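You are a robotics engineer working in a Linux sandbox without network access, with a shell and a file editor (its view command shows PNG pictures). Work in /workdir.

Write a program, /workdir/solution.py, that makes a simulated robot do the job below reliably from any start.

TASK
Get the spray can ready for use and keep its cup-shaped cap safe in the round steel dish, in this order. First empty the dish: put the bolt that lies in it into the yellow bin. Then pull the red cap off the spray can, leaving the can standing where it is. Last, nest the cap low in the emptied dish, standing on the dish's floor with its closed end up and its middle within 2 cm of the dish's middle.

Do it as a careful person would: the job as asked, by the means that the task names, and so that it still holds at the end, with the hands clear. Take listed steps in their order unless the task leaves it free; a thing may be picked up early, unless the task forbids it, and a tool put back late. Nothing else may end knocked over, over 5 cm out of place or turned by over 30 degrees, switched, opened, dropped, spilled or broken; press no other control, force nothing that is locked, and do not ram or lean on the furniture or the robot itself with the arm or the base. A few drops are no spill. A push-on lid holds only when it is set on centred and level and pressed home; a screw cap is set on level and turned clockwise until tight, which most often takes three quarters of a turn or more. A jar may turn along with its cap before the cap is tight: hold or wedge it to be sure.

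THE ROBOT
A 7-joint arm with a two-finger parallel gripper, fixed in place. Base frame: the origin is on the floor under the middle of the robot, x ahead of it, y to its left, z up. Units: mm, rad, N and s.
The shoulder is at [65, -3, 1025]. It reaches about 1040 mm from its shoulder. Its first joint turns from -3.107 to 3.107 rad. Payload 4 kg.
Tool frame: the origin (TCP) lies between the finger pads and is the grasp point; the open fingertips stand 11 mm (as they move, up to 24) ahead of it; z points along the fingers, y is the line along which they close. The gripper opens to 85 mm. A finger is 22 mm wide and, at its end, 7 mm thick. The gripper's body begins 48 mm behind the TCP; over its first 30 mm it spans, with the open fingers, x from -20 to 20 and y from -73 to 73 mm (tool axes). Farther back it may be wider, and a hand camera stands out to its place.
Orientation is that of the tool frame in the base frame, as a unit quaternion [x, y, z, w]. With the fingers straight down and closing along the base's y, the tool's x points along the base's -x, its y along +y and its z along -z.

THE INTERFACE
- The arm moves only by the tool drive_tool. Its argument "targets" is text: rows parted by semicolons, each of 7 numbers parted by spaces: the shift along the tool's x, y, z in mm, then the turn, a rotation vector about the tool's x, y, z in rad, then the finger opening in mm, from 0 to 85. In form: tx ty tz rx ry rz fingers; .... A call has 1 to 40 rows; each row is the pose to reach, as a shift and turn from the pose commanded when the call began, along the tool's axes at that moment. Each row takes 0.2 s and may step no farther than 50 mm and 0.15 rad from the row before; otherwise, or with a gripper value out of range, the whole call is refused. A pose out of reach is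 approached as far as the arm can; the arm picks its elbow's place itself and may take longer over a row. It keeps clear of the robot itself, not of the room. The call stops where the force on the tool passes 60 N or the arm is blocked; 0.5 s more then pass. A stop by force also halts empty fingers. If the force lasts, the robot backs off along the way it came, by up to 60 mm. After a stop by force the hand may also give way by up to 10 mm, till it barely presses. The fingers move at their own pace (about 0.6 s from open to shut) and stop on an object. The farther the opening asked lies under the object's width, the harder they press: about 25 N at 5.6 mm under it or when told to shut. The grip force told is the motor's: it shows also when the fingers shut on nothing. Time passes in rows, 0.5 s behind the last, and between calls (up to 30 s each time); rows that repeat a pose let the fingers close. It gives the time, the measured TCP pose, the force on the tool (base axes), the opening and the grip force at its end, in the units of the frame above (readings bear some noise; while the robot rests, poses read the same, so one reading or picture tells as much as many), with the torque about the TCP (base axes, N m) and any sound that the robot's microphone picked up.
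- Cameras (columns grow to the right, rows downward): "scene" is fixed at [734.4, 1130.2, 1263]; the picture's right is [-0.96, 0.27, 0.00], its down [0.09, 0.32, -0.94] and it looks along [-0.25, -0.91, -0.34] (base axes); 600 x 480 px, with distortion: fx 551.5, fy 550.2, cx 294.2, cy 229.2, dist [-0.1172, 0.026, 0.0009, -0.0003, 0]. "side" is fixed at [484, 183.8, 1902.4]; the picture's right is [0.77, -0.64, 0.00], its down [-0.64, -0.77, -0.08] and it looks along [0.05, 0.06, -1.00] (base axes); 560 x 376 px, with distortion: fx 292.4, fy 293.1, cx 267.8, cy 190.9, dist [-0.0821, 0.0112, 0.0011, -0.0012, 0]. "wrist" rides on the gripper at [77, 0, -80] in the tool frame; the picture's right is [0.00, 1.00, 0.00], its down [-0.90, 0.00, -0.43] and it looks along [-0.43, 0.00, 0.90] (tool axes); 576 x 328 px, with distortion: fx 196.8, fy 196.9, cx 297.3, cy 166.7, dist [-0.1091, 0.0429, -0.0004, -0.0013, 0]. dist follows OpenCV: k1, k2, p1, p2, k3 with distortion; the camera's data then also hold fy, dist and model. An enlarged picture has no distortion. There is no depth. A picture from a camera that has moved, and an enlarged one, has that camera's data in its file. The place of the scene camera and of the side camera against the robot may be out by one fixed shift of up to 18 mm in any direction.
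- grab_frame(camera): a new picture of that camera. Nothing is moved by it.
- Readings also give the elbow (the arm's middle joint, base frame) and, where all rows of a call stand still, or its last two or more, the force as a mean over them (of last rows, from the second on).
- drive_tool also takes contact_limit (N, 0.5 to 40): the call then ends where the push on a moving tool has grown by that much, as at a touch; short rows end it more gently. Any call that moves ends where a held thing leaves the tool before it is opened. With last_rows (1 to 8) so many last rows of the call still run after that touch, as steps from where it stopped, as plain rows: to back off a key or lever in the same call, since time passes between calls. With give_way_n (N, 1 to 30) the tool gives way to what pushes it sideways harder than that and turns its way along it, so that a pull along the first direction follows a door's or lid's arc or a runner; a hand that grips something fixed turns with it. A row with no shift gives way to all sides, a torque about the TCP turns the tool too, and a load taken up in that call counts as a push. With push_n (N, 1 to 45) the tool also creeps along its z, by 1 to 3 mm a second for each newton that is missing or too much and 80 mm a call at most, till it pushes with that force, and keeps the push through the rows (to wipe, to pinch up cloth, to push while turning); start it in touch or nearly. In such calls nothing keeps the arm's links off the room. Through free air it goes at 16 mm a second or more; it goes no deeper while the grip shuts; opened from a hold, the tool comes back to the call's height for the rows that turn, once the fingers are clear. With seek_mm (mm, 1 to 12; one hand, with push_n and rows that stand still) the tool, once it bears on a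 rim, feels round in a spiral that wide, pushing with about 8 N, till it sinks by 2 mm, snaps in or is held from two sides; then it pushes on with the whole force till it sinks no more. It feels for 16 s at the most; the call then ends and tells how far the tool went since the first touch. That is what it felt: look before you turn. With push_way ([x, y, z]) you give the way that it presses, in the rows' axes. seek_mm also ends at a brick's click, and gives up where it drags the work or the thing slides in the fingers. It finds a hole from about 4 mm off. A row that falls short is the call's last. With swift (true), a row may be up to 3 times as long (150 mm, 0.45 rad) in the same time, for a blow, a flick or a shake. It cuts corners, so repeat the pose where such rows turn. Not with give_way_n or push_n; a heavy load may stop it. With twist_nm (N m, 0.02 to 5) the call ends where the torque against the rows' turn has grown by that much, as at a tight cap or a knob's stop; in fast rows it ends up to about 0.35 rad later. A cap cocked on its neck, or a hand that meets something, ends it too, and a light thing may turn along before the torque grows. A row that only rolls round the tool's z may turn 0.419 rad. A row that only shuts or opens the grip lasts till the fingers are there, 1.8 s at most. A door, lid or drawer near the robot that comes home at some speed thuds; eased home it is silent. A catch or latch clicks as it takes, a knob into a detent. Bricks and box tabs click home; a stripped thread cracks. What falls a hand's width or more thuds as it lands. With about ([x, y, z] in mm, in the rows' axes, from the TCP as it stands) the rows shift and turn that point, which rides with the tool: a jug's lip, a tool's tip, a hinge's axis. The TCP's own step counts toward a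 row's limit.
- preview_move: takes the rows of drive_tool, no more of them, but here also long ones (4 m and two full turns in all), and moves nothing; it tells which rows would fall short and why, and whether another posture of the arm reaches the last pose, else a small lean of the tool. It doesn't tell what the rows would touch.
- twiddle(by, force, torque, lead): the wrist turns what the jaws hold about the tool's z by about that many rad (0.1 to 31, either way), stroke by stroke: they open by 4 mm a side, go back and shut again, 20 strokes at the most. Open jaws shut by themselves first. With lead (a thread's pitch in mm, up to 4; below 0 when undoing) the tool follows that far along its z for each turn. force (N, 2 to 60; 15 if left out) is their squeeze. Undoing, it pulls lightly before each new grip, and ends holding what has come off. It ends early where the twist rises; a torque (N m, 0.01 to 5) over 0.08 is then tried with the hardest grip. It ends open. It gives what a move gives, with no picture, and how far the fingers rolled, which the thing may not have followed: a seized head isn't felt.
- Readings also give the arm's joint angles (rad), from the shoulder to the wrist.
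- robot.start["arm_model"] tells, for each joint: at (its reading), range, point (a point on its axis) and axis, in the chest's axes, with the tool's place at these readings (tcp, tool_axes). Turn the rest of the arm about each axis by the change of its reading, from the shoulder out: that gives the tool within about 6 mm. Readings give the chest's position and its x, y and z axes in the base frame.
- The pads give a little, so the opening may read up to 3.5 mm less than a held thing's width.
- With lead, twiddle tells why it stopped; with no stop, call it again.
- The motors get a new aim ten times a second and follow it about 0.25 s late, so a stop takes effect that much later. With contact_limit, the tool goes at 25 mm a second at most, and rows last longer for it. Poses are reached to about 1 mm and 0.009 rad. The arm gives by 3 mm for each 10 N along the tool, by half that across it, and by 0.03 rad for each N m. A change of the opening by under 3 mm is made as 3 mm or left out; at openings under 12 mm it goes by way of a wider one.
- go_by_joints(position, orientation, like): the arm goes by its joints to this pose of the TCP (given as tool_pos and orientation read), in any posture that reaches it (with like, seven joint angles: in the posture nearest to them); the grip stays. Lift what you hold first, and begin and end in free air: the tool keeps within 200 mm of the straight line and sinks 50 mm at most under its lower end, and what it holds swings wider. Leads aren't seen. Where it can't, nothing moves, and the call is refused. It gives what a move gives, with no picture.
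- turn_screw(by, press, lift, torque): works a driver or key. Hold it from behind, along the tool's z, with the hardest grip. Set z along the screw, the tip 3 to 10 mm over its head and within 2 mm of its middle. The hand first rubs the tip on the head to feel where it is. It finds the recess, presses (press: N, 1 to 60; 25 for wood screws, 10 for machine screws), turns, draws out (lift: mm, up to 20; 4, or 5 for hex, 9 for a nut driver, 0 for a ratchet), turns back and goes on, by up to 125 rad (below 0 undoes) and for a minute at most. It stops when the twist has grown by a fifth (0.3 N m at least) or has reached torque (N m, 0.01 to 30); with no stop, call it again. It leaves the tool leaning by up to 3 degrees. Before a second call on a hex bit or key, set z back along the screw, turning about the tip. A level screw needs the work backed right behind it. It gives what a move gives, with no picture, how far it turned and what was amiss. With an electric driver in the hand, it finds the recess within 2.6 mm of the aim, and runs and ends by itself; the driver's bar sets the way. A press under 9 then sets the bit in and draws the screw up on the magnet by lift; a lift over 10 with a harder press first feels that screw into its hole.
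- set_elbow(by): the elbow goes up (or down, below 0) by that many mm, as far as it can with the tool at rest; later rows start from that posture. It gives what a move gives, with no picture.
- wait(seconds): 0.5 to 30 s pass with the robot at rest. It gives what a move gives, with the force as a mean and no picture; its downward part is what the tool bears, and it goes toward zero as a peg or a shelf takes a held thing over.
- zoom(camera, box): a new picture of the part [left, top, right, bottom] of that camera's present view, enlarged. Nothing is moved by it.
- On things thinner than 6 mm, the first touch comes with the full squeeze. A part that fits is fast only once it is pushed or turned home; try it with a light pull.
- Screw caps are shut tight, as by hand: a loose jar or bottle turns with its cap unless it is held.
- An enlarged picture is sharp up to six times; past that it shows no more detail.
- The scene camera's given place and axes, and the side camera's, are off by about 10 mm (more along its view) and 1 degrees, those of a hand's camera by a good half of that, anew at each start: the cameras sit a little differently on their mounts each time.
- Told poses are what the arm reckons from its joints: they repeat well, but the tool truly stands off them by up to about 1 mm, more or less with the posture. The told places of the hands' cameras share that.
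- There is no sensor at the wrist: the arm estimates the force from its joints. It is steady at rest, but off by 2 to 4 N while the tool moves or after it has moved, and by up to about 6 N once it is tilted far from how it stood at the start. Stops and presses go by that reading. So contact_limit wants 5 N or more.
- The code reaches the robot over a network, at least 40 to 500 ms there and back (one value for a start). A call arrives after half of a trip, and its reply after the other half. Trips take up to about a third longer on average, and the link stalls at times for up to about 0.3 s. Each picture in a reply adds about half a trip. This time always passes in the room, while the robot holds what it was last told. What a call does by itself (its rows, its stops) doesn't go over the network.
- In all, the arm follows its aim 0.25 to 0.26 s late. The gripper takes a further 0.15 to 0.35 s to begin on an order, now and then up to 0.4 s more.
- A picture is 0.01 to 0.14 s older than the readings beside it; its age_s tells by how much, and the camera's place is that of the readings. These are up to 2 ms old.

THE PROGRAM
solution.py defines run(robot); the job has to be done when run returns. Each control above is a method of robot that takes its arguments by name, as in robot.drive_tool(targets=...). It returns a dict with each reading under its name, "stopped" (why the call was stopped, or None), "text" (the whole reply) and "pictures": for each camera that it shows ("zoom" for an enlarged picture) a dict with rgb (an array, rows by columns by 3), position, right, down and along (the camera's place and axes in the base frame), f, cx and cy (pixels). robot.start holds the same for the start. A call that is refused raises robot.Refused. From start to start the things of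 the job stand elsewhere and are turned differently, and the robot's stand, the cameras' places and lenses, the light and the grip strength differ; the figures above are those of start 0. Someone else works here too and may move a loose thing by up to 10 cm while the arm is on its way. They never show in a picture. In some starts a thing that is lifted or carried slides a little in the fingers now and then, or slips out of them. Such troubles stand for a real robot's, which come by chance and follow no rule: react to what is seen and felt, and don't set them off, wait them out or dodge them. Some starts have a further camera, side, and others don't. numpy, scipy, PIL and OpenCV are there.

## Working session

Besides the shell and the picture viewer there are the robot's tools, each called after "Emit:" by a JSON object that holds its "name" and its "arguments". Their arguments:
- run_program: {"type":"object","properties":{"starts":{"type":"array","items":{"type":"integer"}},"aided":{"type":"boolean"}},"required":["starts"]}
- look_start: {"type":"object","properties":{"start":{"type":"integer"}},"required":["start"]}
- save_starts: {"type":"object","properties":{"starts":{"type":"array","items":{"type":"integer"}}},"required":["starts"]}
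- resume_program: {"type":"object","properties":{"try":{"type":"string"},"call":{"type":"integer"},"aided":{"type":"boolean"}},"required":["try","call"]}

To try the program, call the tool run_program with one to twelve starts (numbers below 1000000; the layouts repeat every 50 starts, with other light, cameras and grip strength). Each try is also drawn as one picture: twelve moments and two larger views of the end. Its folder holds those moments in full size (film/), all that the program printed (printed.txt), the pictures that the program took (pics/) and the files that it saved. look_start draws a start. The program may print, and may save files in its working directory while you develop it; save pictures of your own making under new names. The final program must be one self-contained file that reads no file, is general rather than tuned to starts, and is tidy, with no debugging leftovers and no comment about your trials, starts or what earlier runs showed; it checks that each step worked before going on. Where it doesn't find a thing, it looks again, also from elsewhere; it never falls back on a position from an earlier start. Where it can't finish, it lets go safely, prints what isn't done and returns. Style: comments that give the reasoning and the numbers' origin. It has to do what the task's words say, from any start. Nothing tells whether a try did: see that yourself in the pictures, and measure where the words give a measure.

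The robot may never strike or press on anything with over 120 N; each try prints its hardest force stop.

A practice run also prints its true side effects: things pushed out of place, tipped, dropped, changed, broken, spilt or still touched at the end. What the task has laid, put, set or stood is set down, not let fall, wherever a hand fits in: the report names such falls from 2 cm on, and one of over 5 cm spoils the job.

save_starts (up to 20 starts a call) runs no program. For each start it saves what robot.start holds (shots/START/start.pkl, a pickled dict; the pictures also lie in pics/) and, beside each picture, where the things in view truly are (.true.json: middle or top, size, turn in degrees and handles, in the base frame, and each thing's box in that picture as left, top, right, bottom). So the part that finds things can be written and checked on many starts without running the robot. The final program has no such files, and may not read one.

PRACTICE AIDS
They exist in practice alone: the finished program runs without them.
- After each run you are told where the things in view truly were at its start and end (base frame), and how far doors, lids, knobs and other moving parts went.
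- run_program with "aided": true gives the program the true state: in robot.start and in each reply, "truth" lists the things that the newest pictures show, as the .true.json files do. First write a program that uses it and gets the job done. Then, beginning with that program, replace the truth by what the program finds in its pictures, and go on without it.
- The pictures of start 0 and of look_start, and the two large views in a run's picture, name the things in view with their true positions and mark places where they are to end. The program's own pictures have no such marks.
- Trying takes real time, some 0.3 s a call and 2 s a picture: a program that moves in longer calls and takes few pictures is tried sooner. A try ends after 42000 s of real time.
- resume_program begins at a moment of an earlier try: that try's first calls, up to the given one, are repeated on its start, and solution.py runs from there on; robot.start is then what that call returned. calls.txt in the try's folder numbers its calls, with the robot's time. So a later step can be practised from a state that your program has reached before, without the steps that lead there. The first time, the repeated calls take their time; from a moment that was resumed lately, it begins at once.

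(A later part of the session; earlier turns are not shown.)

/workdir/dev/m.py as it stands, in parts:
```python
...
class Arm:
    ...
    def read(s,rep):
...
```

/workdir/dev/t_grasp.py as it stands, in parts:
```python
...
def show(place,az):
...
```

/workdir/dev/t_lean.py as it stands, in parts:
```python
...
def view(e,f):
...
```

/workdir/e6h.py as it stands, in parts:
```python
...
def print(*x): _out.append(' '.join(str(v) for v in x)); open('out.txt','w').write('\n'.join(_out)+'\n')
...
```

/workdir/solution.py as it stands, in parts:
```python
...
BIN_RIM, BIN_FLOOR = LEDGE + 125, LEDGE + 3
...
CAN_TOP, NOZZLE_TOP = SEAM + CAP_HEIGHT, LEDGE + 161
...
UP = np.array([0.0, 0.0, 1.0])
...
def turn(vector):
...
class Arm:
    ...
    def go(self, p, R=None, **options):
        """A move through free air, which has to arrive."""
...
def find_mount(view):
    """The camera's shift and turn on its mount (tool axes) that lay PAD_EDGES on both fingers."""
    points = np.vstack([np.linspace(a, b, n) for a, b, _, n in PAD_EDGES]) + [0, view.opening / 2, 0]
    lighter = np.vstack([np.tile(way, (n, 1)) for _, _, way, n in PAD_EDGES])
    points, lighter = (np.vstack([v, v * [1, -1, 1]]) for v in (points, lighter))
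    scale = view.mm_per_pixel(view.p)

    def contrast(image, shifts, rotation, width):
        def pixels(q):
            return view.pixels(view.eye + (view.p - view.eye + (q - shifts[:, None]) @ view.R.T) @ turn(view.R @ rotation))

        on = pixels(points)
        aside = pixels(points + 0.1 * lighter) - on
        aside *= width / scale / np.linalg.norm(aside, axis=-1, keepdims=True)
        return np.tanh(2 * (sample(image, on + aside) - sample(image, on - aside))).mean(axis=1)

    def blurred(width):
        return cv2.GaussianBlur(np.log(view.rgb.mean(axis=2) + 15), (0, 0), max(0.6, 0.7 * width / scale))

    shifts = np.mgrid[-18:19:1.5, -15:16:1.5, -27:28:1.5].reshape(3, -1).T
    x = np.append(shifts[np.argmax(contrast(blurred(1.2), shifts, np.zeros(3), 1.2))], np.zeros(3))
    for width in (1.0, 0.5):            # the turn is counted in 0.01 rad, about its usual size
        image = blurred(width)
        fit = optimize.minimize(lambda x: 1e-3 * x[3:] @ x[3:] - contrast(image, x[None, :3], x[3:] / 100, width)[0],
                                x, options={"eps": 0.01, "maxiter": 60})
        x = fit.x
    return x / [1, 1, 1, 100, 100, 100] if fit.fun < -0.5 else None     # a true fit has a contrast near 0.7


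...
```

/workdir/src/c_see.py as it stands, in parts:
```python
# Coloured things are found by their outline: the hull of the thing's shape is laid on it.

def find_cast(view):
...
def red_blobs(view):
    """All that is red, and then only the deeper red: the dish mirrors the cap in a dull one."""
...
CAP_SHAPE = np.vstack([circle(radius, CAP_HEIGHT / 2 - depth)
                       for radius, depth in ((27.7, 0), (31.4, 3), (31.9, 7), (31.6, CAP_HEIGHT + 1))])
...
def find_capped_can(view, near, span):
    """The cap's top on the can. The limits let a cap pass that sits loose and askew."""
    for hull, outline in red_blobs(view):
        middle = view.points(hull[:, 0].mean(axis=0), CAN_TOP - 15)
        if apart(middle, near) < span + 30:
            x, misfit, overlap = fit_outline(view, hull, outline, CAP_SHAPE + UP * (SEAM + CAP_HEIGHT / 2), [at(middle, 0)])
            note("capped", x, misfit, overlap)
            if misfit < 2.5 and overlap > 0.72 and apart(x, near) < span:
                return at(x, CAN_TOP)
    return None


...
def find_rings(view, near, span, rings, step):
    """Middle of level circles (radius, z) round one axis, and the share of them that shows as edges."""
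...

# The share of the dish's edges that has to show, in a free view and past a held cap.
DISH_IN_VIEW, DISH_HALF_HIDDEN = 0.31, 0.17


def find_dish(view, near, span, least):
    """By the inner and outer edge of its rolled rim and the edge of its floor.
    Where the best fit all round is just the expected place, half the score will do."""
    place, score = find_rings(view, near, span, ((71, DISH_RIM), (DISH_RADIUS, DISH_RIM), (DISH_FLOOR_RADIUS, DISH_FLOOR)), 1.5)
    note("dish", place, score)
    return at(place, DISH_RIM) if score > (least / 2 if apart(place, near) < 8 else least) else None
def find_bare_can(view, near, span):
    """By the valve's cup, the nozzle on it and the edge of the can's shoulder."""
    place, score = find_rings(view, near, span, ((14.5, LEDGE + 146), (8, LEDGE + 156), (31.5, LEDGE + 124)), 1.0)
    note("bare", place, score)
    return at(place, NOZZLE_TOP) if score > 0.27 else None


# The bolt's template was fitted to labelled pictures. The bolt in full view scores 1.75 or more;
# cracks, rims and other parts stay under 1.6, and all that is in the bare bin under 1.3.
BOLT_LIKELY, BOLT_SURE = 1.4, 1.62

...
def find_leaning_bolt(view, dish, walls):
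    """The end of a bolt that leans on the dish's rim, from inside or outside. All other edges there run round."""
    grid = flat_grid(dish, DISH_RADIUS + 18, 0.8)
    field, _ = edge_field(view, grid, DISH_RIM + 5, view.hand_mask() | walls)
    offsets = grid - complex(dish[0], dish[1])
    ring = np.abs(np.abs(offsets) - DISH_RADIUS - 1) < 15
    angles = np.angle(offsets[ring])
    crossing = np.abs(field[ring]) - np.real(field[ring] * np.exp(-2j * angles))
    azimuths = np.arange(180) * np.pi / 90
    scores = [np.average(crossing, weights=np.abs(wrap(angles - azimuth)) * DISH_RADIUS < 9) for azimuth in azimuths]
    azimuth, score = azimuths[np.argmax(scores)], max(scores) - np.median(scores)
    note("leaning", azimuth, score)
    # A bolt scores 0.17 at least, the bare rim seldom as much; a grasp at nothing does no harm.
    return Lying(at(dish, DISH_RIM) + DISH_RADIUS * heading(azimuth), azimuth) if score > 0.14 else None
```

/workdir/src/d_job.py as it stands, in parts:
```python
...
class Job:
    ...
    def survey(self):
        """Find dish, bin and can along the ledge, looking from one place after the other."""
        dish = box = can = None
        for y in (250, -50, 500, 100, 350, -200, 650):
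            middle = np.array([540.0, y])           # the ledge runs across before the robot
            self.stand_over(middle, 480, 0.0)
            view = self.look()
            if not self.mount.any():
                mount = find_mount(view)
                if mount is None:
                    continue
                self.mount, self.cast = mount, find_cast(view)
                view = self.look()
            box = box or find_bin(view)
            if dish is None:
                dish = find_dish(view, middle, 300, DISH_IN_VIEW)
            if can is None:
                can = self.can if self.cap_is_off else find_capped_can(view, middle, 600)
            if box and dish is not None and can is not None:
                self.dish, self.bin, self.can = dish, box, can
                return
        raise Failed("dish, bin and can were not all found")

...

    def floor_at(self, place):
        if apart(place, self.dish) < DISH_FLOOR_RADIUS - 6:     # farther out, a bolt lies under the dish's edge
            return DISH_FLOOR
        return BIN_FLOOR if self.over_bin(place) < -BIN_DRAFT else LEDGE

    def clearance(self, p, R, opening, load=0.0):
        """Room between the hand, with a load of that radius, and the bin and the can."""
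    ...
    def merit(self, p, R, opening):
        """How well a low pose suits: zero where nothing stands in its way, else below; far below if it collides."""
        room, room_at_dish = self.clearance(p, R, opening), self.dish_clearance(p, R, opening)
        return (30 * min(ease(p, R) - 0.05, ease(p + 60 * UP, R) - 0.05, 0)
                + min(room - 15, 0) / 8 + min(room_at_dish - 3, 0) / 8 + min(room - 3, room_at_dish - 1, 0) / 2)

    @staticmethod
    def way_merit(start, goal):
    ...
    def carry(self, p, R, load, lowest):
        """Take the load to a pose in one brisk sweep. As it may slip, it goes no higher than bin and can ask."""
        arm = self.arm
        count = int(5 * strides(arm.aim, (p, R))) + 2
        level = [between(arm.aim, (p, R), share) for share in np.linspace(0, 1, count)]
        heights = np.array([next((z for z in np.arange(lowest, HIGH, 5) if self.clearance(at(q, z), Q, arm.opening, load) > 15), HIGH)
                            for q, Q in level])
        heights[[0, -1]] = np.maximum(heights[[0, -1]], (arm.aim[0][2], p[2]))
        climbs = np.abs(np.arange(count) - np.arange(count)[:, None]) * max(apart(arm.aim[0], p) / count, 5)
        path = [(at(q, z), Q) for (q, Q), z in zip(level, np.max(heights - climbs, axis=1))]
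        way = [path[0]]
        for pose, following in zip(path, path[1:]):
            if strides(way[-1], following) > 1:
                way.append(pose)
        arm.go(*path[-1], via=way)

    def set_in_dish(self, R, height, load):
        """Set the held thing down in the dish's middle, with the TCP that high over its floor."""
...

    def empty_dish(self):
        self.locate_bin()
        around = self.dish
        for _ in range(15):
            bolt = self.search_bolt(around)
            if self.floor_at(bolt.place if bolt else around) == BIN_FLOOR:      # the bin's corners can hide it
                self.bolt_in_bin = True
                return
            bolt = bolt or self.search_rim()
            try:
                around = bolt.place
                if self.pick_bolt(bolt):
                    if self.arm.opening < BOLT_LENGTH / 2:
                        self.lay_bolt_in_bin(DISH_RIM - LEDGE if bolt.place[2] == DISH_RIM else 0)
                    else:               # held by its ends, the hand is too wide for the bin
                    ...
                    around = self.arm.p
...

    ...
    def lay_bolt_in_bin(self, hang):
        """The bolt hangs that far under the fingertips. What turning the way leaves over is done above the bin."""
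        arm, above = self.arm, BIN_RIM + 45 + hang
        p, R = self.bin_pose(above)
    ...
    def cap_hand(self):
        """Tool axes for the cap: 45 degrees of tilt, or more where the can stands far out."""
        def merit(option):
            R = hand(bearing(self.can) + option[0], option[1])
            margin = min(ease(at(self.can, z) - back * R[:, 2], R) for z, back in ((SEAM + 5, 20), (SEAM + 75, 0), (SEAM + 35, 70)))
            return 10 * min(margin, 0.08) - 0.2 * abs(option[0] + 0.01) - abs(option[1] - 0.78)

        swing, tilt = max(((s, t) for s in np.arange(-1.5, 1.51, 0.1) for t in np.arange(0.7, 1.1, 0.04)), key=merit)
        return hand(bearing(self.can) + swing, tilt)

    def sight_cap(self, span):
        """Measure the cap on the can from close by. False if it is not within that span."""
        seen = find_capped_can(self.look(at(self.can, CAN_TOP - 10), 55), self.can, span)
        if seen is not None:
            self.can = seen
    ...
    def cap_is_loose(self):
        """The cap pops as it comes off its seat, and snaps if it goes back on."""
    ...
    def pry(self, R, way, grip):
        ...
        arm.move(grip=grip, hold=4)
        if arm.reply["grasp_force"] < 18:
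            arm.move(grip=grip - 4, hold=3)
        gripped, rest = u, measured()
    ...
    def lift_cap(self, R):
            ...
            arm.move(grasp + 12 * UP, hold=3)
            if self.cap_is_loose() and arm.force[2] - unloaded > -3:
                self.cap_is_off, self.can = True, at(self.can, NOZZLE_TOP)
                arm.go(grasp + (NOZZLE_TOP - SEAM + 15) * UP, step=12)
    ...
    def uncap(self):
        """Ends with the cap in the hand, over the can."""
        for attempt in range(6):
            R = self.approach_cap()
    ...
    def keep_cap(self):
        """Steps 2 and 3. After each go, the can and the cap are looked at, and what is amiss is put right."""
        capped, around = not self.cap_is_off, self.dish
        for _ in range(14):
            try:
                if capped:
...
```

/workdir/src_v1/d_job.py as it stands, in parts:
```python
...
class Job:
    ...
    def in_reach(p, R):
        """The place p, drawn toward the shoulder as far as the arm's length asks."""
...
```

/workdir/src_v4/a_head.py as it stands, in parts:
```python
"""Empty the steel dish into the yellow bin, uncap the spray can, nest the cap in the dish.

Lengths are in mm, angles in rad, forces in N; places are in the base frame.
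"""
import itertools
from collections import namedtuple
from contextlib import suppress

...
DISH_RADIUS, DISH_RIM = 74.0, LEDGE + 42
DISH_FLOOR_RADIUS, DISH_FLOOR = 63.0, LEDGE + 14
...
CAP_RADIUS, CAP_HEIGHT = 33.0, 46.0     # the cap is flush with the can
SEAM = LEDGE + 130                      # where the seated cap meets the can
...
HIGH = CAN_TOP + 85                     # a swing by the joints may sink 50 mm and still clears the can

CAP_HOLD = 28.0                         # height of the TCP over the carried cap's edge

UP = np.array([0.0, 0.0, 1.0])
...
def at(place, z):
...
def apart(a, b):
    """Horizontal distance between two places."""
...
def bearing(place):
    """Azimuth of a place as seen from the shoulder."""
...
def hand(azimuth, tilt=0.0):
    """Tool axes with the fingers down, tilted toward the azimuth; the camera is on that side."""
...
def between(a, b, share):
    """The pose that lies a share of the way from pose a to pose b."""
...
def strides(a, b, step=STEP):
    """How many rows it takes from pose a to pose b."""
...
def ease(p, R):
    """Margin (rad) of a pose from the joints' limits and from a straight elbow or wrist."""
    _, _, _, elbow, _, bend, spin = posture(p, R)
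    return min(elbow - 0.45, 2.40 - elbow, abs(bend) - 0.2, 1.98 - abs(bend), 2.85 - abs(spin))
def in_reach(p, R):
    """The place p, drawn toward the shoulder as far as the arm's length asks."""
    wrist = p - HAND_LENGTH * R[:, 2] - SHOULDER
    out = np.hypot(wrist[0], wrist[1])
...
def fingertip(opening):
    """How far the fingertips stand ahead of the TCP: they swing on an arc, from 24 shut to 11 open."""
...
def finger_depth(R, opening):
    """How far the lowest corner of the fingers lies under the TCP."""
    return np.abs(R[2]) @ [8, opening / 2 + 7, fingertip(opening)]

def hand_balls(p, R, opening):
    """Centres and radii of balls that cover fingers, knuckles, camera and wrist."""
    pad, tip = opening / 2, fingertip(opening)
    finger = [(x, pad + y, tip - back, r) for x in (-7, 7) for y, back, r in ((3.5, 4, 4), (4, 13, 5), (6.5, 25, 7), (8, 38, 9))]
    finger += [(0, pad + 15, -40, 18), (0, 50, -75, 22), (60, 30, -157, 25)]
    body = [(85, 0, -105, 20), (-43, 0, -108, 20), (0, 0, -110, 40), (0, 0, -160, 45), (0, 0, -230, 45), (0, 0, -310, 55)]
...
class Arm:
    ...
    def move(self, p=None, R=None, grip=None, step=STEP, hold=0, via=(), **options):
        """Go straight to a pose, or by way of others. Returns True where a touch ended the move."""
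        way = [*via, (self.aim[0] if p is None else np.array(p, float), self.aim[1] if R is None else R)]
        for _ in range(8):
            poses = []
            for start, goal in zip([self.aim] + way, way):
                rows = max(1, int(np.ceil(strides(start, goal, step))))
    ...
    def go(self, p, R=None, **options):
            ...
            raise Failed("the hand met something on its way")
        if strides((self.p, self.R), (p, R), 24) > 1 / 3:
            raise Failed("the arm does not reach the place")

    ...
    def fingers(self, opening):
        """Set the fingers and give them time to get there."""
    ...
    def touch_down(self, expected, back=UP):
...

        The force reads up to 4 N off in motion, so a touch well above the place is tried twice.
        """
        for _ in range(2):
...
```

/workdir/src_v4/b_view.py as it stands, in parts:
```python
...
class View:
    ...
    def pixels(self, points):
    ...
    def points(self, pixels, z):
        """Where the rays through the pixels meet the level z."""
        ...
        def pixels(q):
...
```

```bash
cd /workdir && ./mk see final && wc solution.py && awk 'length>125 {print FILENAME": "NR": "length}' solution.py | wc -l; python -m pyflakes solution.py 2>&1 | head; python - <<'E'
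import ast,re,collections
s=open('solution.py').read(); t=ast.parse(s)
names=collections.Counter(re.findall(r'[A-Za-z_]\w*',re.sub(r'#.*','',s)))
defs=[n.name for n in ast.walk(t) if isinstance(n,(ast.FunctionDef,ast.ClassDef))]+[x.id for n in t.body if isinstance(n,ast.Assign) for tg in n.targets for x in ast.walk(tg) if isinstance(x,ast.Name)]
print([d for d in defs if names[d]<2])
for f in ast.walk(t):
    if isinstance(f,ast.FunctionDef):
        st={n.id for n in ast.walk(f) if isinstance(n,ast.Name) and isinstance(n.ctx,ast.Store)}|{a.arg for a in f.args.args}
        ld={n.id for n in ast.walk(f) if isinstance(n,ast.Name) and isinstance(n.ctx,ast.Load)}
        if st-ld-{'_','self'}: print(f.name,st-ld)
E
awk 'length>125 {print NR": "$0}' solution.py
```

```text
 1248  8394 63634 solution.py
7
python3.13: No module named pyflakes
[]
142:     finger = [(x, pad + y, tip - back, r) for x in (-7, 7) for y, back, r in ((3.5, 4, 4), (4, 13, 5), (6.5, 25, 7), (8, 38, 9))]
477:         for shape, z, azimuths in ((CAP_SHAPE, floor + CAP_HEIGHT / 2, [0]), (on_side, floor + CAP_RADIUS, np.arange(4) * np.pi / 4)):
558:     place, score = find_rings(view, near, span, ((71, DISH_RIM), (DISH_RADIUS, DISH_RIM), (DISH_FLOOR_RADIUS, DISH_FLOOR)), 1.5)
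765:         d, wall = np.column_stack([out - DISH_FLOOR_RADIUS, centres[:, 2] - DISH_FLOOR]), np.array([10, DISH_RIM - DISH_FLOOR - 1])
802:         heights = np.array([next((z for z in np.arange(lowest, HIGH, 5) if self.clearance(at(q, z), Q, arm.opening, load) > 15), HIGH)
928:         options = itertools.product(np.arange(24) * np.pi / 12, (24, 12), np.linspace(-0.6, 0.6, 9), (0, 0.18, -0.18), (0, 8))
1003:             margin = min(ease(at(self.can, z) - back * R[:, 2], R) for z, back in ((SEAM + 5, 20), (SEAM + 75, 0), (SEAM + 35, 70)))
```

```bash
cd /workdir && cp -r src src_v5 && python - <<'E'
def edit(path, pairs):
    s=open(path).read()
    for old,new in pairs:
        assert s.count(old)==1,(path,s.count(old),old)
        s=s.replace(old,new)
    open(path,'w').write(s)

edit('src/a_head.py',[
('''nest the cap in the dish.

Lengths''','''nest the cap in the dish.

All things are found with the hand camera, whose mount is first calibrated on the gripper's own
fingers. It gives no depth, but each thing stands at a known height over the ledge. The result of
each step is looked at before the next begins, and what has slipped is sought and fetched.

Lengths'''),
('''CAP_HOLD = 28.0                         # height of the TCP over the carried cap's edge
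''','''CAP_HOLD = 28.0                         # TCP over the held cap's edge: the fingers keep off can and dish
'''),
('''    """Margin (rad) of a pose from the joints' limits and from a straight elbow or wrist."""
''','''    """Margin (rad) of a pose from a straight elbow or wrist, and from just inside the joints' ranges."""
'''),
('''    """The place p, drawn toward the shoulder as far as the arm's length asks."""
''','''    """The place p, drawn toward the shoulder till the arm is 30 mm short of being stretched."""
'''),
('''    """How far the lowest corner of the fingers lies under the TCP."""
''','''    """How far the lowest corner of the fingers lies under the TCP; their tips measure 16 by 7."""
'''),
('''    """Centres and radii of balls that cover fingers, knuckles, camera and wrist."""
    pad, tip = opening / 2, fingertip(opening)
    finger = [(x, pad + y, tip - back, r) for x in (-7, 7) for y, back, r in ((3.5, 4, 4), (4, 13, 5), (6.5, 25, 7), (8, 38, 9))]
''','''    """Centres and radii of balls that cover the shape of fingers, knuckles, camera and wrist."""
    pad, tip = opening / 2, fingertip(opening)
    finger = [(x, pad + y, tip - back, radius) for x in (-7, 7)
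              for y, back, radius in ((3.5, 4, 4), (4, 13, 5), (6.5, 25, 7), (8, 38, 9))]
'''),
('''        """Go straight to a pose, or by way of others. Returns True where a touch ended the move."""
''','''        """Go straight to a pose, or by way of others. Returns True where a touch ended the move.

        A call takes 40 rows at most, and also ends where a held thing slides; then the rest is driven anew.
        """
'''),
('''        if strides((self.p, self.R), (p, R), 24) > 1 / 3:
''','''        if strides((self.p, self.R), (p, R), 24) > 1 / 3:       # 8 mm or 0.05 rad off
'''),
('''        The force reads up to 4 N off in motion, so a touch well above the place is tried twice.
''','''        The last 30 mm go in short rows, to end gently. The force reads up to 4 N off in motion,
        so a touch counts from 6 N, and one well above the place is tried twice.
'''),
])

edit('src/c_see.py',[
('''    shifts = np.mgrid[-18:19:1.5, -15:16:1.5, -27:28:1.5].reshape(3, -1).T
''','''    # So close to the camera, a turn looks much like a shift: try all likely shifts first, then refine both.
    shifts = np.mgrid[-18:19:1.5, -15:16:1.5, -27:28:1.5].reshape(3, -1).T
'''),
('''# Coloured things are found by their outline: the hull of the thing's shape is laid on it.
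''','''# Coloured things are found by their outline: the hull of the thing's shape is laid on it. The right
# shape misses by a millimetre or two and overlaps by 0.9; the limits allow for a part being hidden.
'''),
('''        for shape, z, azimuths in ((CAP_SHAPE, floor + CAP_HEIGHT / 2, [0]), (on_side, floor + CAP_RADIUS, np.arange(4) * np.pi / 4)):
''','''        for shape, z, azimuths in ((CAP_SHAPE, floor + CAP_HEIGHT / 2, [0]),
                                   (on_side, floor + CAP_RADIUS, np.arange(4) * np.pi / 4)):
'''),
('''# The share of the dish's edges that has to show, in a free view and past a held cap.
DISH_IN_VIEW, DISH_HALF_HIDDEN = 0.31, 0.17


def find_dish(view, near, span, least):
    """By the inner and outer edge of its rolled rim and the edge of its floor.
    Where the best fit all round is just the expected place, half the score will do."""
    place, score = find_rings(view, near, span, ((71, DISH_RIM), (DISH_RADIUS, DISH_RIM), (DISH_FLOOR_RADIUS, DISH_FLOOR)), 1.5)
''','''# The inner and outer edge of the dish's rolled rim, and the edge of its floor.
DISH_EDGES = ((71, DISH_RIM), (DISH_RADIUS, DISH_RIM), (DISH_FLOOR_RADIUS, DISH_FLOOR))

# The share of them that has to show. About 0.5 does in a free view, and 0.2 past a held cap.
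DISH_IN_VIEW, DISH_HALF_HIDDEN = 0.31, 0.17


def find_dish(view, near, span, least):
    """Where the best fit all round is just the expected place, half the least share will do."""
    place, score = find_rings(view, near, span, DISH_EDGES, 1.5)
'''),
('''    """By the valve's cup, the nozzle on it and the edge of the can's shoulder."""
''','''    """By the valve's cup, the nozzle on it and the edge of the can's shoulder, of which about half shows."""
'''),
('''# The bolt's template was fitted to labelled pictures. The bolt in full view scores 1.75 or more;
# cracks, rims and other parts stay under 1.6, and all that is in the bare bin under 1.3.
''','''# The zones of the bolt's template follow its size, and their weights are a fit that parts it from clutter.
# The bolt in full view scores 1.75 or more; cracks, rims and other parts under 1.6; the bare bin under 1.3.
'''),
('''    # A bolt scores 0.17 at least, the bare rim seldom as much; a grasp at nothing does no harm.
''','''    # A bolt scores from 0.17 up. The limit is lower, since a grasp at nothing does no harm.
'''),
])

edit('src/d_job.py',[
('''        for y in (250, -50, 500, 100, 350, -200, 650):
            middle = np.array([540.0, y])           # the ledge runs across before the robot
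''','''        for y in (250, -50, 500, 100, 350, -200, 650):
            middle = np.array([540.0, y])           # the ledge runs across, half the arm's reach ahead
'''),
('''    def floor_at(self, place):
''','''    def floor_at(self, place):
        """Height of what a loose thing rests on at that place."""
'''),
('''        d, wall = np.column_stack([out - DISH_FLOOR_RADIUS, centres[:, 2] - DISH_FLOOR]), np.array([10, DISH_RIM - DISH_FLOOR - 1])
''','''        wall = np.array([10, DISH_RIM - DISH_FLOOR - 1])        # in section, from its foot outward and up
        d = np.column_stack([out - DISH_FLOOR_RADIUS, centres[:, 2] - DISH_FLOOR])
'''),
('''        """How well a low pose suits: zero where nothing stands in its way, else below; far below if it collides."""
''','''        """How well a low pose suits: zero where nothing stands in its way, else below; far below if it collides.

        The weights here and in the other plans only rank the choices. One point is about 8 mm of
        room that is wished for, or 2 mm of collision, or 0.03 rad too near a joint's limit.
        """
'''),
('''        arm = self.arm
        count = int(5 * strides(arm.aim, (p, R))) + 2
        level = [between(arm.aim, (p, R), share) for share in np.linspace(0, 1, count)]
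        heights = np.array([next((z for z in np.arange(lowest, HIGH, 5) if self.clearance(at(q, z), Q, arm.opening, load) > 15), HIGH)
                            for q, Q in level])
        heights[[0, -1]] = np.maximum(heights[[0, -1]], (arm.aim[0][2], p[2]))
        climbs = np.abs(np.arange(count) - np.arange(count)[:, None]) * max(apart(arm.aim[0], p) / count, 5)
        path = [(at(q, z), Q) for (q, Q), z in zip(level, np.max(heights - climbs, axis=1))]
        way = [path[0]]
''','''        arm = self.arm

        def free_height(q, Q):
            free = (z for z in np.arange(lowest, HIGH, 5) if self.clearance(at(q, z), Q, arm.opening, load) > 15)
            return next(free, HIGH)

        count = int(5 * strides(arm.aim, (p, R))) + 2
        level = [between(arm.aim, (p, R), share) for share in np.linspace(0, 1, count)]
        heights = np.array([free_height(*pose) for pose in level])
        heights[[0, -1]] = np.maximum(heights[[0, -1]], (arm.aim[0][2], p[2]))
        # Each height is reached and left on a ramp of 45 degrees; of the poses, one is kept for each row.
        ramps = np.abs(np.arange(count) - np.arange(count)[:, None]) * max(apart(arm.aim[0], p) / count, 5)
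        path = [(at(q, z), Q) for (q, Q), z in zip(level, np.max(heights - ramps, axis=1))]
        way = [path[0]]
'''),
('''    def empty_dish(self):
''','''    def empty_dish(self):
        """Seek the bolt and bring it to the bin, till a look shows it there."""
'''),
('''        options = itertools.product(np.arange(24) * np.pi / 12, (24, 12), np.linspace(-0.6, 0.6, 9), (0, 0.18, -0.18), (0, 8))
''','''        skews, tilts = np.arange(24) * np.pi / 12, np.linspace(-0.6, 0.6, 9)
        options = itertools.product(skews, (24, 12), tilts, (0, 0.18, -0.18), (0, 8))
'''),
('''        """The bolt hangs that far under the fingertips. What turning the way leaves over is done above the bin."""
''','''        """Set the bolt, which hangs that far under the fingertips, down on the bin's floor.

        The hand turns on the way only as far as costs no time, and does the rest above the bin.
        """
'''),
('''        """Tool axes for the cap: 45 degrees of tilt, or more where the can stands far out."""
        def merit(option):
            R = hand(bearing(self.can) + option[0], option[1])
            margin = min(ease(at(self.can, z) - back * R[:, 2], R) for z, back in ((SEAM + 5, 20), (SEAM + 75, 0), (SEAM + 35, 70)))
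            return 10 * min(margin, 0.08) - 0.2 * abs(option[0] + 0.01) - abs(option[1] - 0.78)

        swing, tilt = max(((s, t) for s in np.arange(-1.5, 1.51, 0.1) for t in np.arange(0.7, 1.1, 0.04)), key=merit)
        return hand(bearing(self.can) + swing, tilt)
''','''        """Tool axes for the cap: 45 degrees of tilt, or more where the can stands far out.

        So tilted, the pads reach down to the seam while the palm stays off the cap's top.
        """
        def plan(swing, tilt):
            R = hand(bearing(self.can) + swing, tilt)
            stations = ((5, 20), (75, 0), (35, 70))     # prying, lifted, approaching: over the seam, and drawn back
            margin = min(ease(at(self.can, SEAM + over) - back * R[:, 2], R) for over, back in stations)
            return 10 * min(margin, 0.08) - 0.2 * abs(swing + 0.01) - abs(tilt - 0.78), R

        options = itertools.product(np.arange(-1.5, 1.51, 0.1), np.arange(0.7, 1.1, 0.04))
        return max(itertools.starmap(plan, options), key=lambda option: option[0])[1]
'''),
('''        if arm.reply["grasp_force"] < 18:
''','''        if arm.reply["grasp_force"] < 18:       # too weak for the pads to hold against the press
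'''),
('''            if self.cap_is_loose() and arm.force[2] - unloaded > -3:
''','''            if self.cap_is_loose() and arm.force[2] - unloaded > -3:        # the can would weigh more
'''),
('''        """Ends with the cap in the hand, over the can."""
''','''        """Ends with the cap in the hand, over the can. Each new attempt rolls the other way and grips harder."""
'''),
('''        capped, around = not self.cap_is_off, self.dish
        for _ in range(14):
''','''        capped, around = not self.cap_is_off, self.dish
        for _ in range(14):             # a cap that has fallen on its back takes three goes
'''),
])
E
./mk see final && awk 'length>122 {print NR": "$0}' solution.py; grep -n "note" solution.py; grep -n -i -E "start[s ]|trial|run[s ]|tried|test" solution.py
```

```text
348:             return view.pixels(view.eye + (view.p - view.eye + (q - shifts[:, None]) @ view.R.T) @ turn(view.R @ rotation))
472:             x, misfit, overlap = fit_outline(view, hull, outline, CAP_SHAPE + UP * (SEAM + CAP_HEIGHT / 2), [at(middle, 0)])
486:         for shape, z, azimuths in ((CAP_SHAPE, floor + CAP_HEIGHT / 2, [0]), (on_side, floor + CAP_RADIUS, np.arange(4) * np.pi / 4)):
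567:     place, score = find_rings(view, near, span, ((71, DISH_RIM), (DISH_RADIUS, DISH_RIM), (DISH_FLOOR_RADIUS, DISH_FLOOR)), 1.5)
602:     layers = np.dstack([np.abs(field) + 0.25 * ~seen, field.real, field.imag, np.nan_to_num(lightness)]).astype(np.float32)
774:         d, wall = np.column_stack([out - DISH_FLOOR_RADIUS, centres[:, 2] - DISH_FLOOR]), np.array([10, DISH_RIM - DISH_FLOOR - 1])
797:             self.arm.go(in_reach(at(p, HIGH), Q), Q, via=[(in_reach(at(p, BIN_RIM), R), R)] if p[2] < BIN_RIM - 20 else [])
811:         heights = np.array([next((z for z in np.arange(lowest, HIGH, 5) if self.clearance(at(q, z), Q, arm.opening, load) > 15), HIGH)
937:         options = itertools.product(np.arange(24) * np.pi / 12, (24, 12), np.linspace(-0.6, 0.6, 9), (0, 0.18, -0.18), (0, 8))
1012:             margin = min(ease(at(self.can, z) - back * R[:, 2], R) for z, back in ((SEAM + 5, 20), (SEAM + 75, 0), (SEAM + 35, 70)))
1180:         azimuths = np.arange(24) * np.pi / 12 if cap.axis[2] else np.arctan2(cap.axis[1], cap.axis[0]) + np.array([0, np.pi])
182:        self.sounds += [line for line in reply["text"].splitlines() if line.startswith("heard")]
271:        so a touch counts from 6 N, and one well above the place is tried twice.
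505:    # From aside, a hollow lies in the shade of its roof, while a closed end is lightest at the top.
629:    """The end of a bolt that leans on the dish's rim, from inside or outside. All other edges there run round."""
693:            middle = np.array([540.0, y])           # the ledge runs across before the robotTraceback (most recent call last):
  File "<stdin>", line 53, in <module>
  File "<stdin>", line 4, in edit
AssertionError: ('src/c_see.py', 0, '    shifts = np.mgrid[-18:19:1.5, -15:16:1.5, -27:28:1.5].reshape(3, -1).T\n')
```

```bash
cd /workdir && python - <<'E'
def edit(path, pairs):
    s=open(path).read()
    for old,new in pairs:
        assert s.count(old)==1,(path,s.count(old),old)
        s=s.replace(old,new)
    open(path,'w').write(s)

edit('src/b_view.py',[
('''    shifts = np.mgrid[-18:19:1.5, -15:16:1.5, -27:28:1.5].reshape(3, -1).T
''','''    # So close to the camera, a turn looks much like a shift: try all likely shifts first, then refine both.
    shifts = np.mgrid[-18:19:1.5, -15:16:1.5, -27:28:1.5].reshape(3, -1).T
'''),
('''            return view.pixels(view.eye + (view.p - view.eye + (q - shifts[:, None]) @ view.R.T) @ turn(view.R @ rotation))
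''','''            from_eye = view.p - view.eye + (q - shifts[:, None]) @ view.R.T
            return view.pixels(view.eye + from_eye @ turn(view.R @ rotation))
'''),
])
edit('src/c_see.py',[
('''# Coloured things are found by their outline: the hull of the thing's shape is laid on it.
''','''# Coloured things are found by their outline: the hull of the thing's shape is laid on it. The right
# shape misses by a millimetre or two and overlaps by 0.9; the limits allow for a part being hidden.
'''),
('''    for hull, outline in red_blobs(view):
        middle = view.points(hull[:, 0].mean(axis=0), CAN_TOP - 15)
''','''    seated = CAP_SHAPE + UP * (SEAM + CAP_HEIGHT / 2)
    for hull, outline in red_blobs(view):
        middle = view.points(hull[:, 0].mean(axis=0), CAN_TOP - 15)
'''),
('''outline, CAP_SHAPE + UP * (SEAM + CAP_HEIGHT / 2), [at(middle, 0)])''','''outline, seated, [at(middle, 0)])'''),
('''        for shape, z, azimuths in ((CAP_SHAPE, floor + CAP_HEIGHT / 2, [0]), (on_side, floor + CAP_RADIUS, np.arange(4) * np.pi / 4)):
''','''        for shape, z, azimuths in ((CAP_SHAPE, floor + CAP_HEIGHT / 2, [0]),
                                   (on_side, floor + CAP_RADIUS, np.arange(4) * np.pi / 4)):
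'''),
('''# The share of the dish's edges that has to show, in a free view and past a held cap.
DISH_IN_VIEW, DISH_HALF_HIDDEN = 0.31, 0.17


def find_dish(view, near, span, least):
    """By the inner and outer edge of its rolled rim and the edge of its floor.
    Where the best fit all round is just the expected place, half the score will do."""
    place, score = find_rings(view, near, span, ((71, DISH_RIM), (DISH_RADIUS, DISH_RIM), (DISH_FLOOR_RADIUS, DISH_FLOOR)), 1.5)
''','''# The inner and outer edge of the dish's rolled rim, and the edge of its floor.
DISH_EDGES = ((71, DISH_RIM), (DISH_RADIUS, DISH_RIM), (DISH_FLOOR_RADIUS, DISH_FLOOR))

# The share of them that has to show. About 0.5 does in a free view, and 0.2 past a held cap.
DISH_IN_VIEW, DISH_HALF_HIDDEN = 0.31, 0.17


def find_dish(view, near, span, least):
    """Where the best fit all round is just the expected place, half the least share will do."""
    place, score = find_rings(view, near, span, DISH_EDGES, 1.5)
'''),
('''    """By the valve's cup, the nozzle on it and the edge of the can's shoulder."""
''','''    """By the valve's cup, the nozzle on it and the edge of the can's shoulder, of which about half shows."""
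'''),
('''# The bolt's template was fitted to labelled pictures. The bolt in full view scores 1.75 or more;
# cracks, rims and other parts stay under 1.6, and all that is in the bare bin under 1.3.
''','''# The zones of the bolt's template follow its size, and their weights are a fit that parts it from clutter.
# The bolt in full view scores 1.75 or more; cracks, rims and other parts under 1.6; the bare bin under 1.3.
'''),
('''    layers = np.dstack([np.abs(field) + 0.25 * ~seen, field.real, field.imag, np.nan_to_num(lightness)]).astype(np.float32)
''','''    layers = np.dstack([np.abs(field) + 0.25 * ~seen, field.real, field.imag, np.nan_to_num(lightness)])
    layers = layers.astype(np.float32)
'''),
('''    # A bolt scores 0.17 at least, the bare rim seldom as much; a grasp at nothing does no harm.
''','''    # A bolt scores from 0.17 up. The limit is lower, since a grasp at nothing does no harm.
'''),
])

edit('src/d_job.py',[
('''            middle = np.array([540.0, y])           # the ledge runs across before the robot
''','''            middle = np.array([540.0, y])           # the ledge runs across, half the arm's reach ahead
'''),
('''    def floor_at(self, place):
''','''    def floor_at(self, place):
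        """Height of what a loose thing rests on at that place."""
'''),
('''        d, wall = np.column_stack([out - DISH_FLOOR_RADIUS, centres[:, 2] - DISH_FLOOR]), np.array([10, DISH_RIM - DISH_FLOOR - 1])
''','''        wall = np.array([10, DISH_RIM - DISH_FLOOR - 1])        # in section, from its foot outward and up
        d = np.column_stack([out - DISH_FLOOR_RADIUS, centres[:, 2] - DISH_FLOOR])
'''),
('''        """How well a low pose suits: zero where nothing stands in its way, else below; far below if it collides."""
''','''        """How well a low pose suits: zero where nothing stands in its way, else below; far below if it collides.

        The weights here and in the other plans only rank the choices. One point is about 8 mm of
        room that is wished for, or 2 mm of collision, or 0.03 rad too near a joint's limit.
        """
'''),
('''            self.arm.go(in_reach(at(p, HIGH), Q), Q, via=[(in_reach(at(p, BIN_RIM), R), R)] if p[2] < BIN_RIM - 20 else [])
''','''            straight_up = [(in_reach(at(p, BIN_RIM), R), R)] if p[2] < BIN_RIM - 20 else []
            self.arm.go(in_reach(at(p, HIGH), Q), Q, via=straight_up)
'''),
('''        arm = self.arm
        count = int(5 * strides(arm.aim, (p, R))) + 2
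        level = [between(arm.aim, (p, R), share) for share in np.linspace(0, 1, count)]
        heights = np.array([next((z for z in np.arange(lowest, HIGH, 5) if self.clearance(at(q, z), Q, arm.opening, load) > 15), HIGH)
                            for q, Q in level])
        heights[[0, -1]] = np.maximum(heights[[0, -1]], (arm.aim[0][2], p[2]))
        climbs = np.abs(np.arange(count) - np.arange(count)[:, None]) * max(apart(arm.aim[0], p) / count, 5)
        path = [(at(q, z), Q) for (q, Q), z in zip(level, np.max(heights - climbs, axis=1))]
        way = [path[0]]
''','''        arm = self.arm

        def free_height(q, Q):
            free = (z for z in np.arange(lowest, HIGH, 5) if self.clearance(at(q, z), Q, arm.opening, load) > 15)
            return next(free, HIGH)

        count = int(5 * strides(arm.aim, (p, R))) + 2
        level = [between(arm.aim, (p, R), share) for share in np.linspace(0, 1, count)]
        heights = np.array([free_height(*pose) for pose in level])
        heights[[0, -1]] = np.maximum(heights[[0, -1]], (arm.aim[0][2], p[2]))
        # Each height is reached and left on a ramp of 45 degrees; of the poses, one is kept for each row.
        ramps = np.abs(np.arange(count) - np.arange(count)[:, None]) * max(apart(arm.aim[0], p) / count, 5)
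        path = [(at(q, z), Q) for (q, Q), z in zip(level, np.max(heights - ramps, axis=1))]
        way = [path[0]]
'''),
('''    def empty_dish(self):
''','''    def empty_dish(self):
        """Seek the bolt and bring it to the bin, till a look shows it there."""
'''),
('''        options = itertools.product(np.arange(24) * np.pi / 12, (24, 12), np.linspace(-0.6, 0.6, 9), (0, 0.18, -0.18), (0, 8))
''','''        skews, tilts = np.arange(24) * np.pi / 12, np.linspace(-0.6, 0.6, 9)
        options = itertools.product(skews, (24, 12), tilts, (0, 0.18, -0.18), (0, 8))
'''),
('''        """The bolt hangs that far under the fingertips. What turning the way leaves over is done above the bin."""
''','''        """Set the bolt, which hangs that far under the fingertips, down on the bin's floor.

        The hand turns on the way only as far as costs no time, and does the rest above the bin.
        """
'''),
('''        """Tool axes for the cap: 45 degrees of tilt, or more where the can stands far out."""
        def merit(option):
            R = hand(bearing(self.can) + option[0], option[1])
            margin = min(ease(at(self.can, z) - back * R[:, 2], R) for z, back in ((SEAM + 5, 20), (SEAM + 75, 0), (SEAM + 35, 70)))
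            return 10 * min(margin, 0.08) - 0.2 * abs(option[0] + 0.01) - abs(option[1] - 0.78)

        swing, tilt = max(((s, t) for s in np.arange(-1.5, 1.51, 0.1) for t in np.arange(0.7, 1.1, 0.04)), key=merit)
        return hand(bearing(self.can) + swing, tilt)
''','''        """Tool axes for the cap: 45 degrees of tilt, or more where the can stands far out."""
        def plan(swing, tilt):
            R = hand(bearing(self.can) + swing, tilt)
            stations = ((5, 20), (75, 0), (35, 70))     # prying, lifted, approaching: over the seam, and drawn back
            margin = min(ease(at(self.can, SEAM + over) - back * R[:, 2], R) for over, back in stations)
            return 10 * min(margin, 0.08) - 0.2 * abs(swing + 0.01) - abs(tilt - 0.78), R

        options = itertools.product(np.arange(-1.5, 1.51, 0.1), np.arange(0.7, 1.1, 0.04))
        return max(itertools.starmap(plan, options), key=lambda option: option[0])[1]
'''),
('''        if arm.reply["grasp_force"] < 18:
''','''        if arm.reply["grasp_force"] < 18:       # too weak for the pads to hold against the press
'''),
('''            if self.cap_is_loose() and arm.force[2] - unloaded > -3:
''','''            if self.cap_is_loose() and arm.force[2] - unloaded > -3:        # the can would weigh more
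'''),
('''        """Ends with the cap in the hand, over the can."""
''','''        """Ends with the cap in the hand, over the can. Each new attempt rolls the other way and grips harder."""
'''),
('''        azimuths = np.arange(24) * np.pi / 12 if cap.axis[2] else np.arctan2(cap.axis[1], cap.axis[0]) + np.array([0, np.pi])
''','''        lengthwise = np.arctan2(cap.axis[1], cap.axis[0]) + np.array([0, np.pi])
        azimuths = np.arange(24) * np.pi / 12 if cap.axis[2] else lengthwise
'''),
('''        capped, around = not self.cap_is_off, self.dish
        for _ in range(14):
''','''        capped, around = not self.cap_is_off, self.dish
        for _ in range(14):             # a cap that has fallen on its back takes three goes
'''),
])
E
./mk see final && awk 'length>121 {print NR": "$0}' solution.py; grep -n "note(" solution.py; ./mk see ""
```

```text
149:     body = [(85, 0, -105, 20), (-43, 0, -108, 20), (0, 0, -110, 40), (0, 0, -160, 45), (0, 0, -230, 45), (0, 0, -310, 55)]
```

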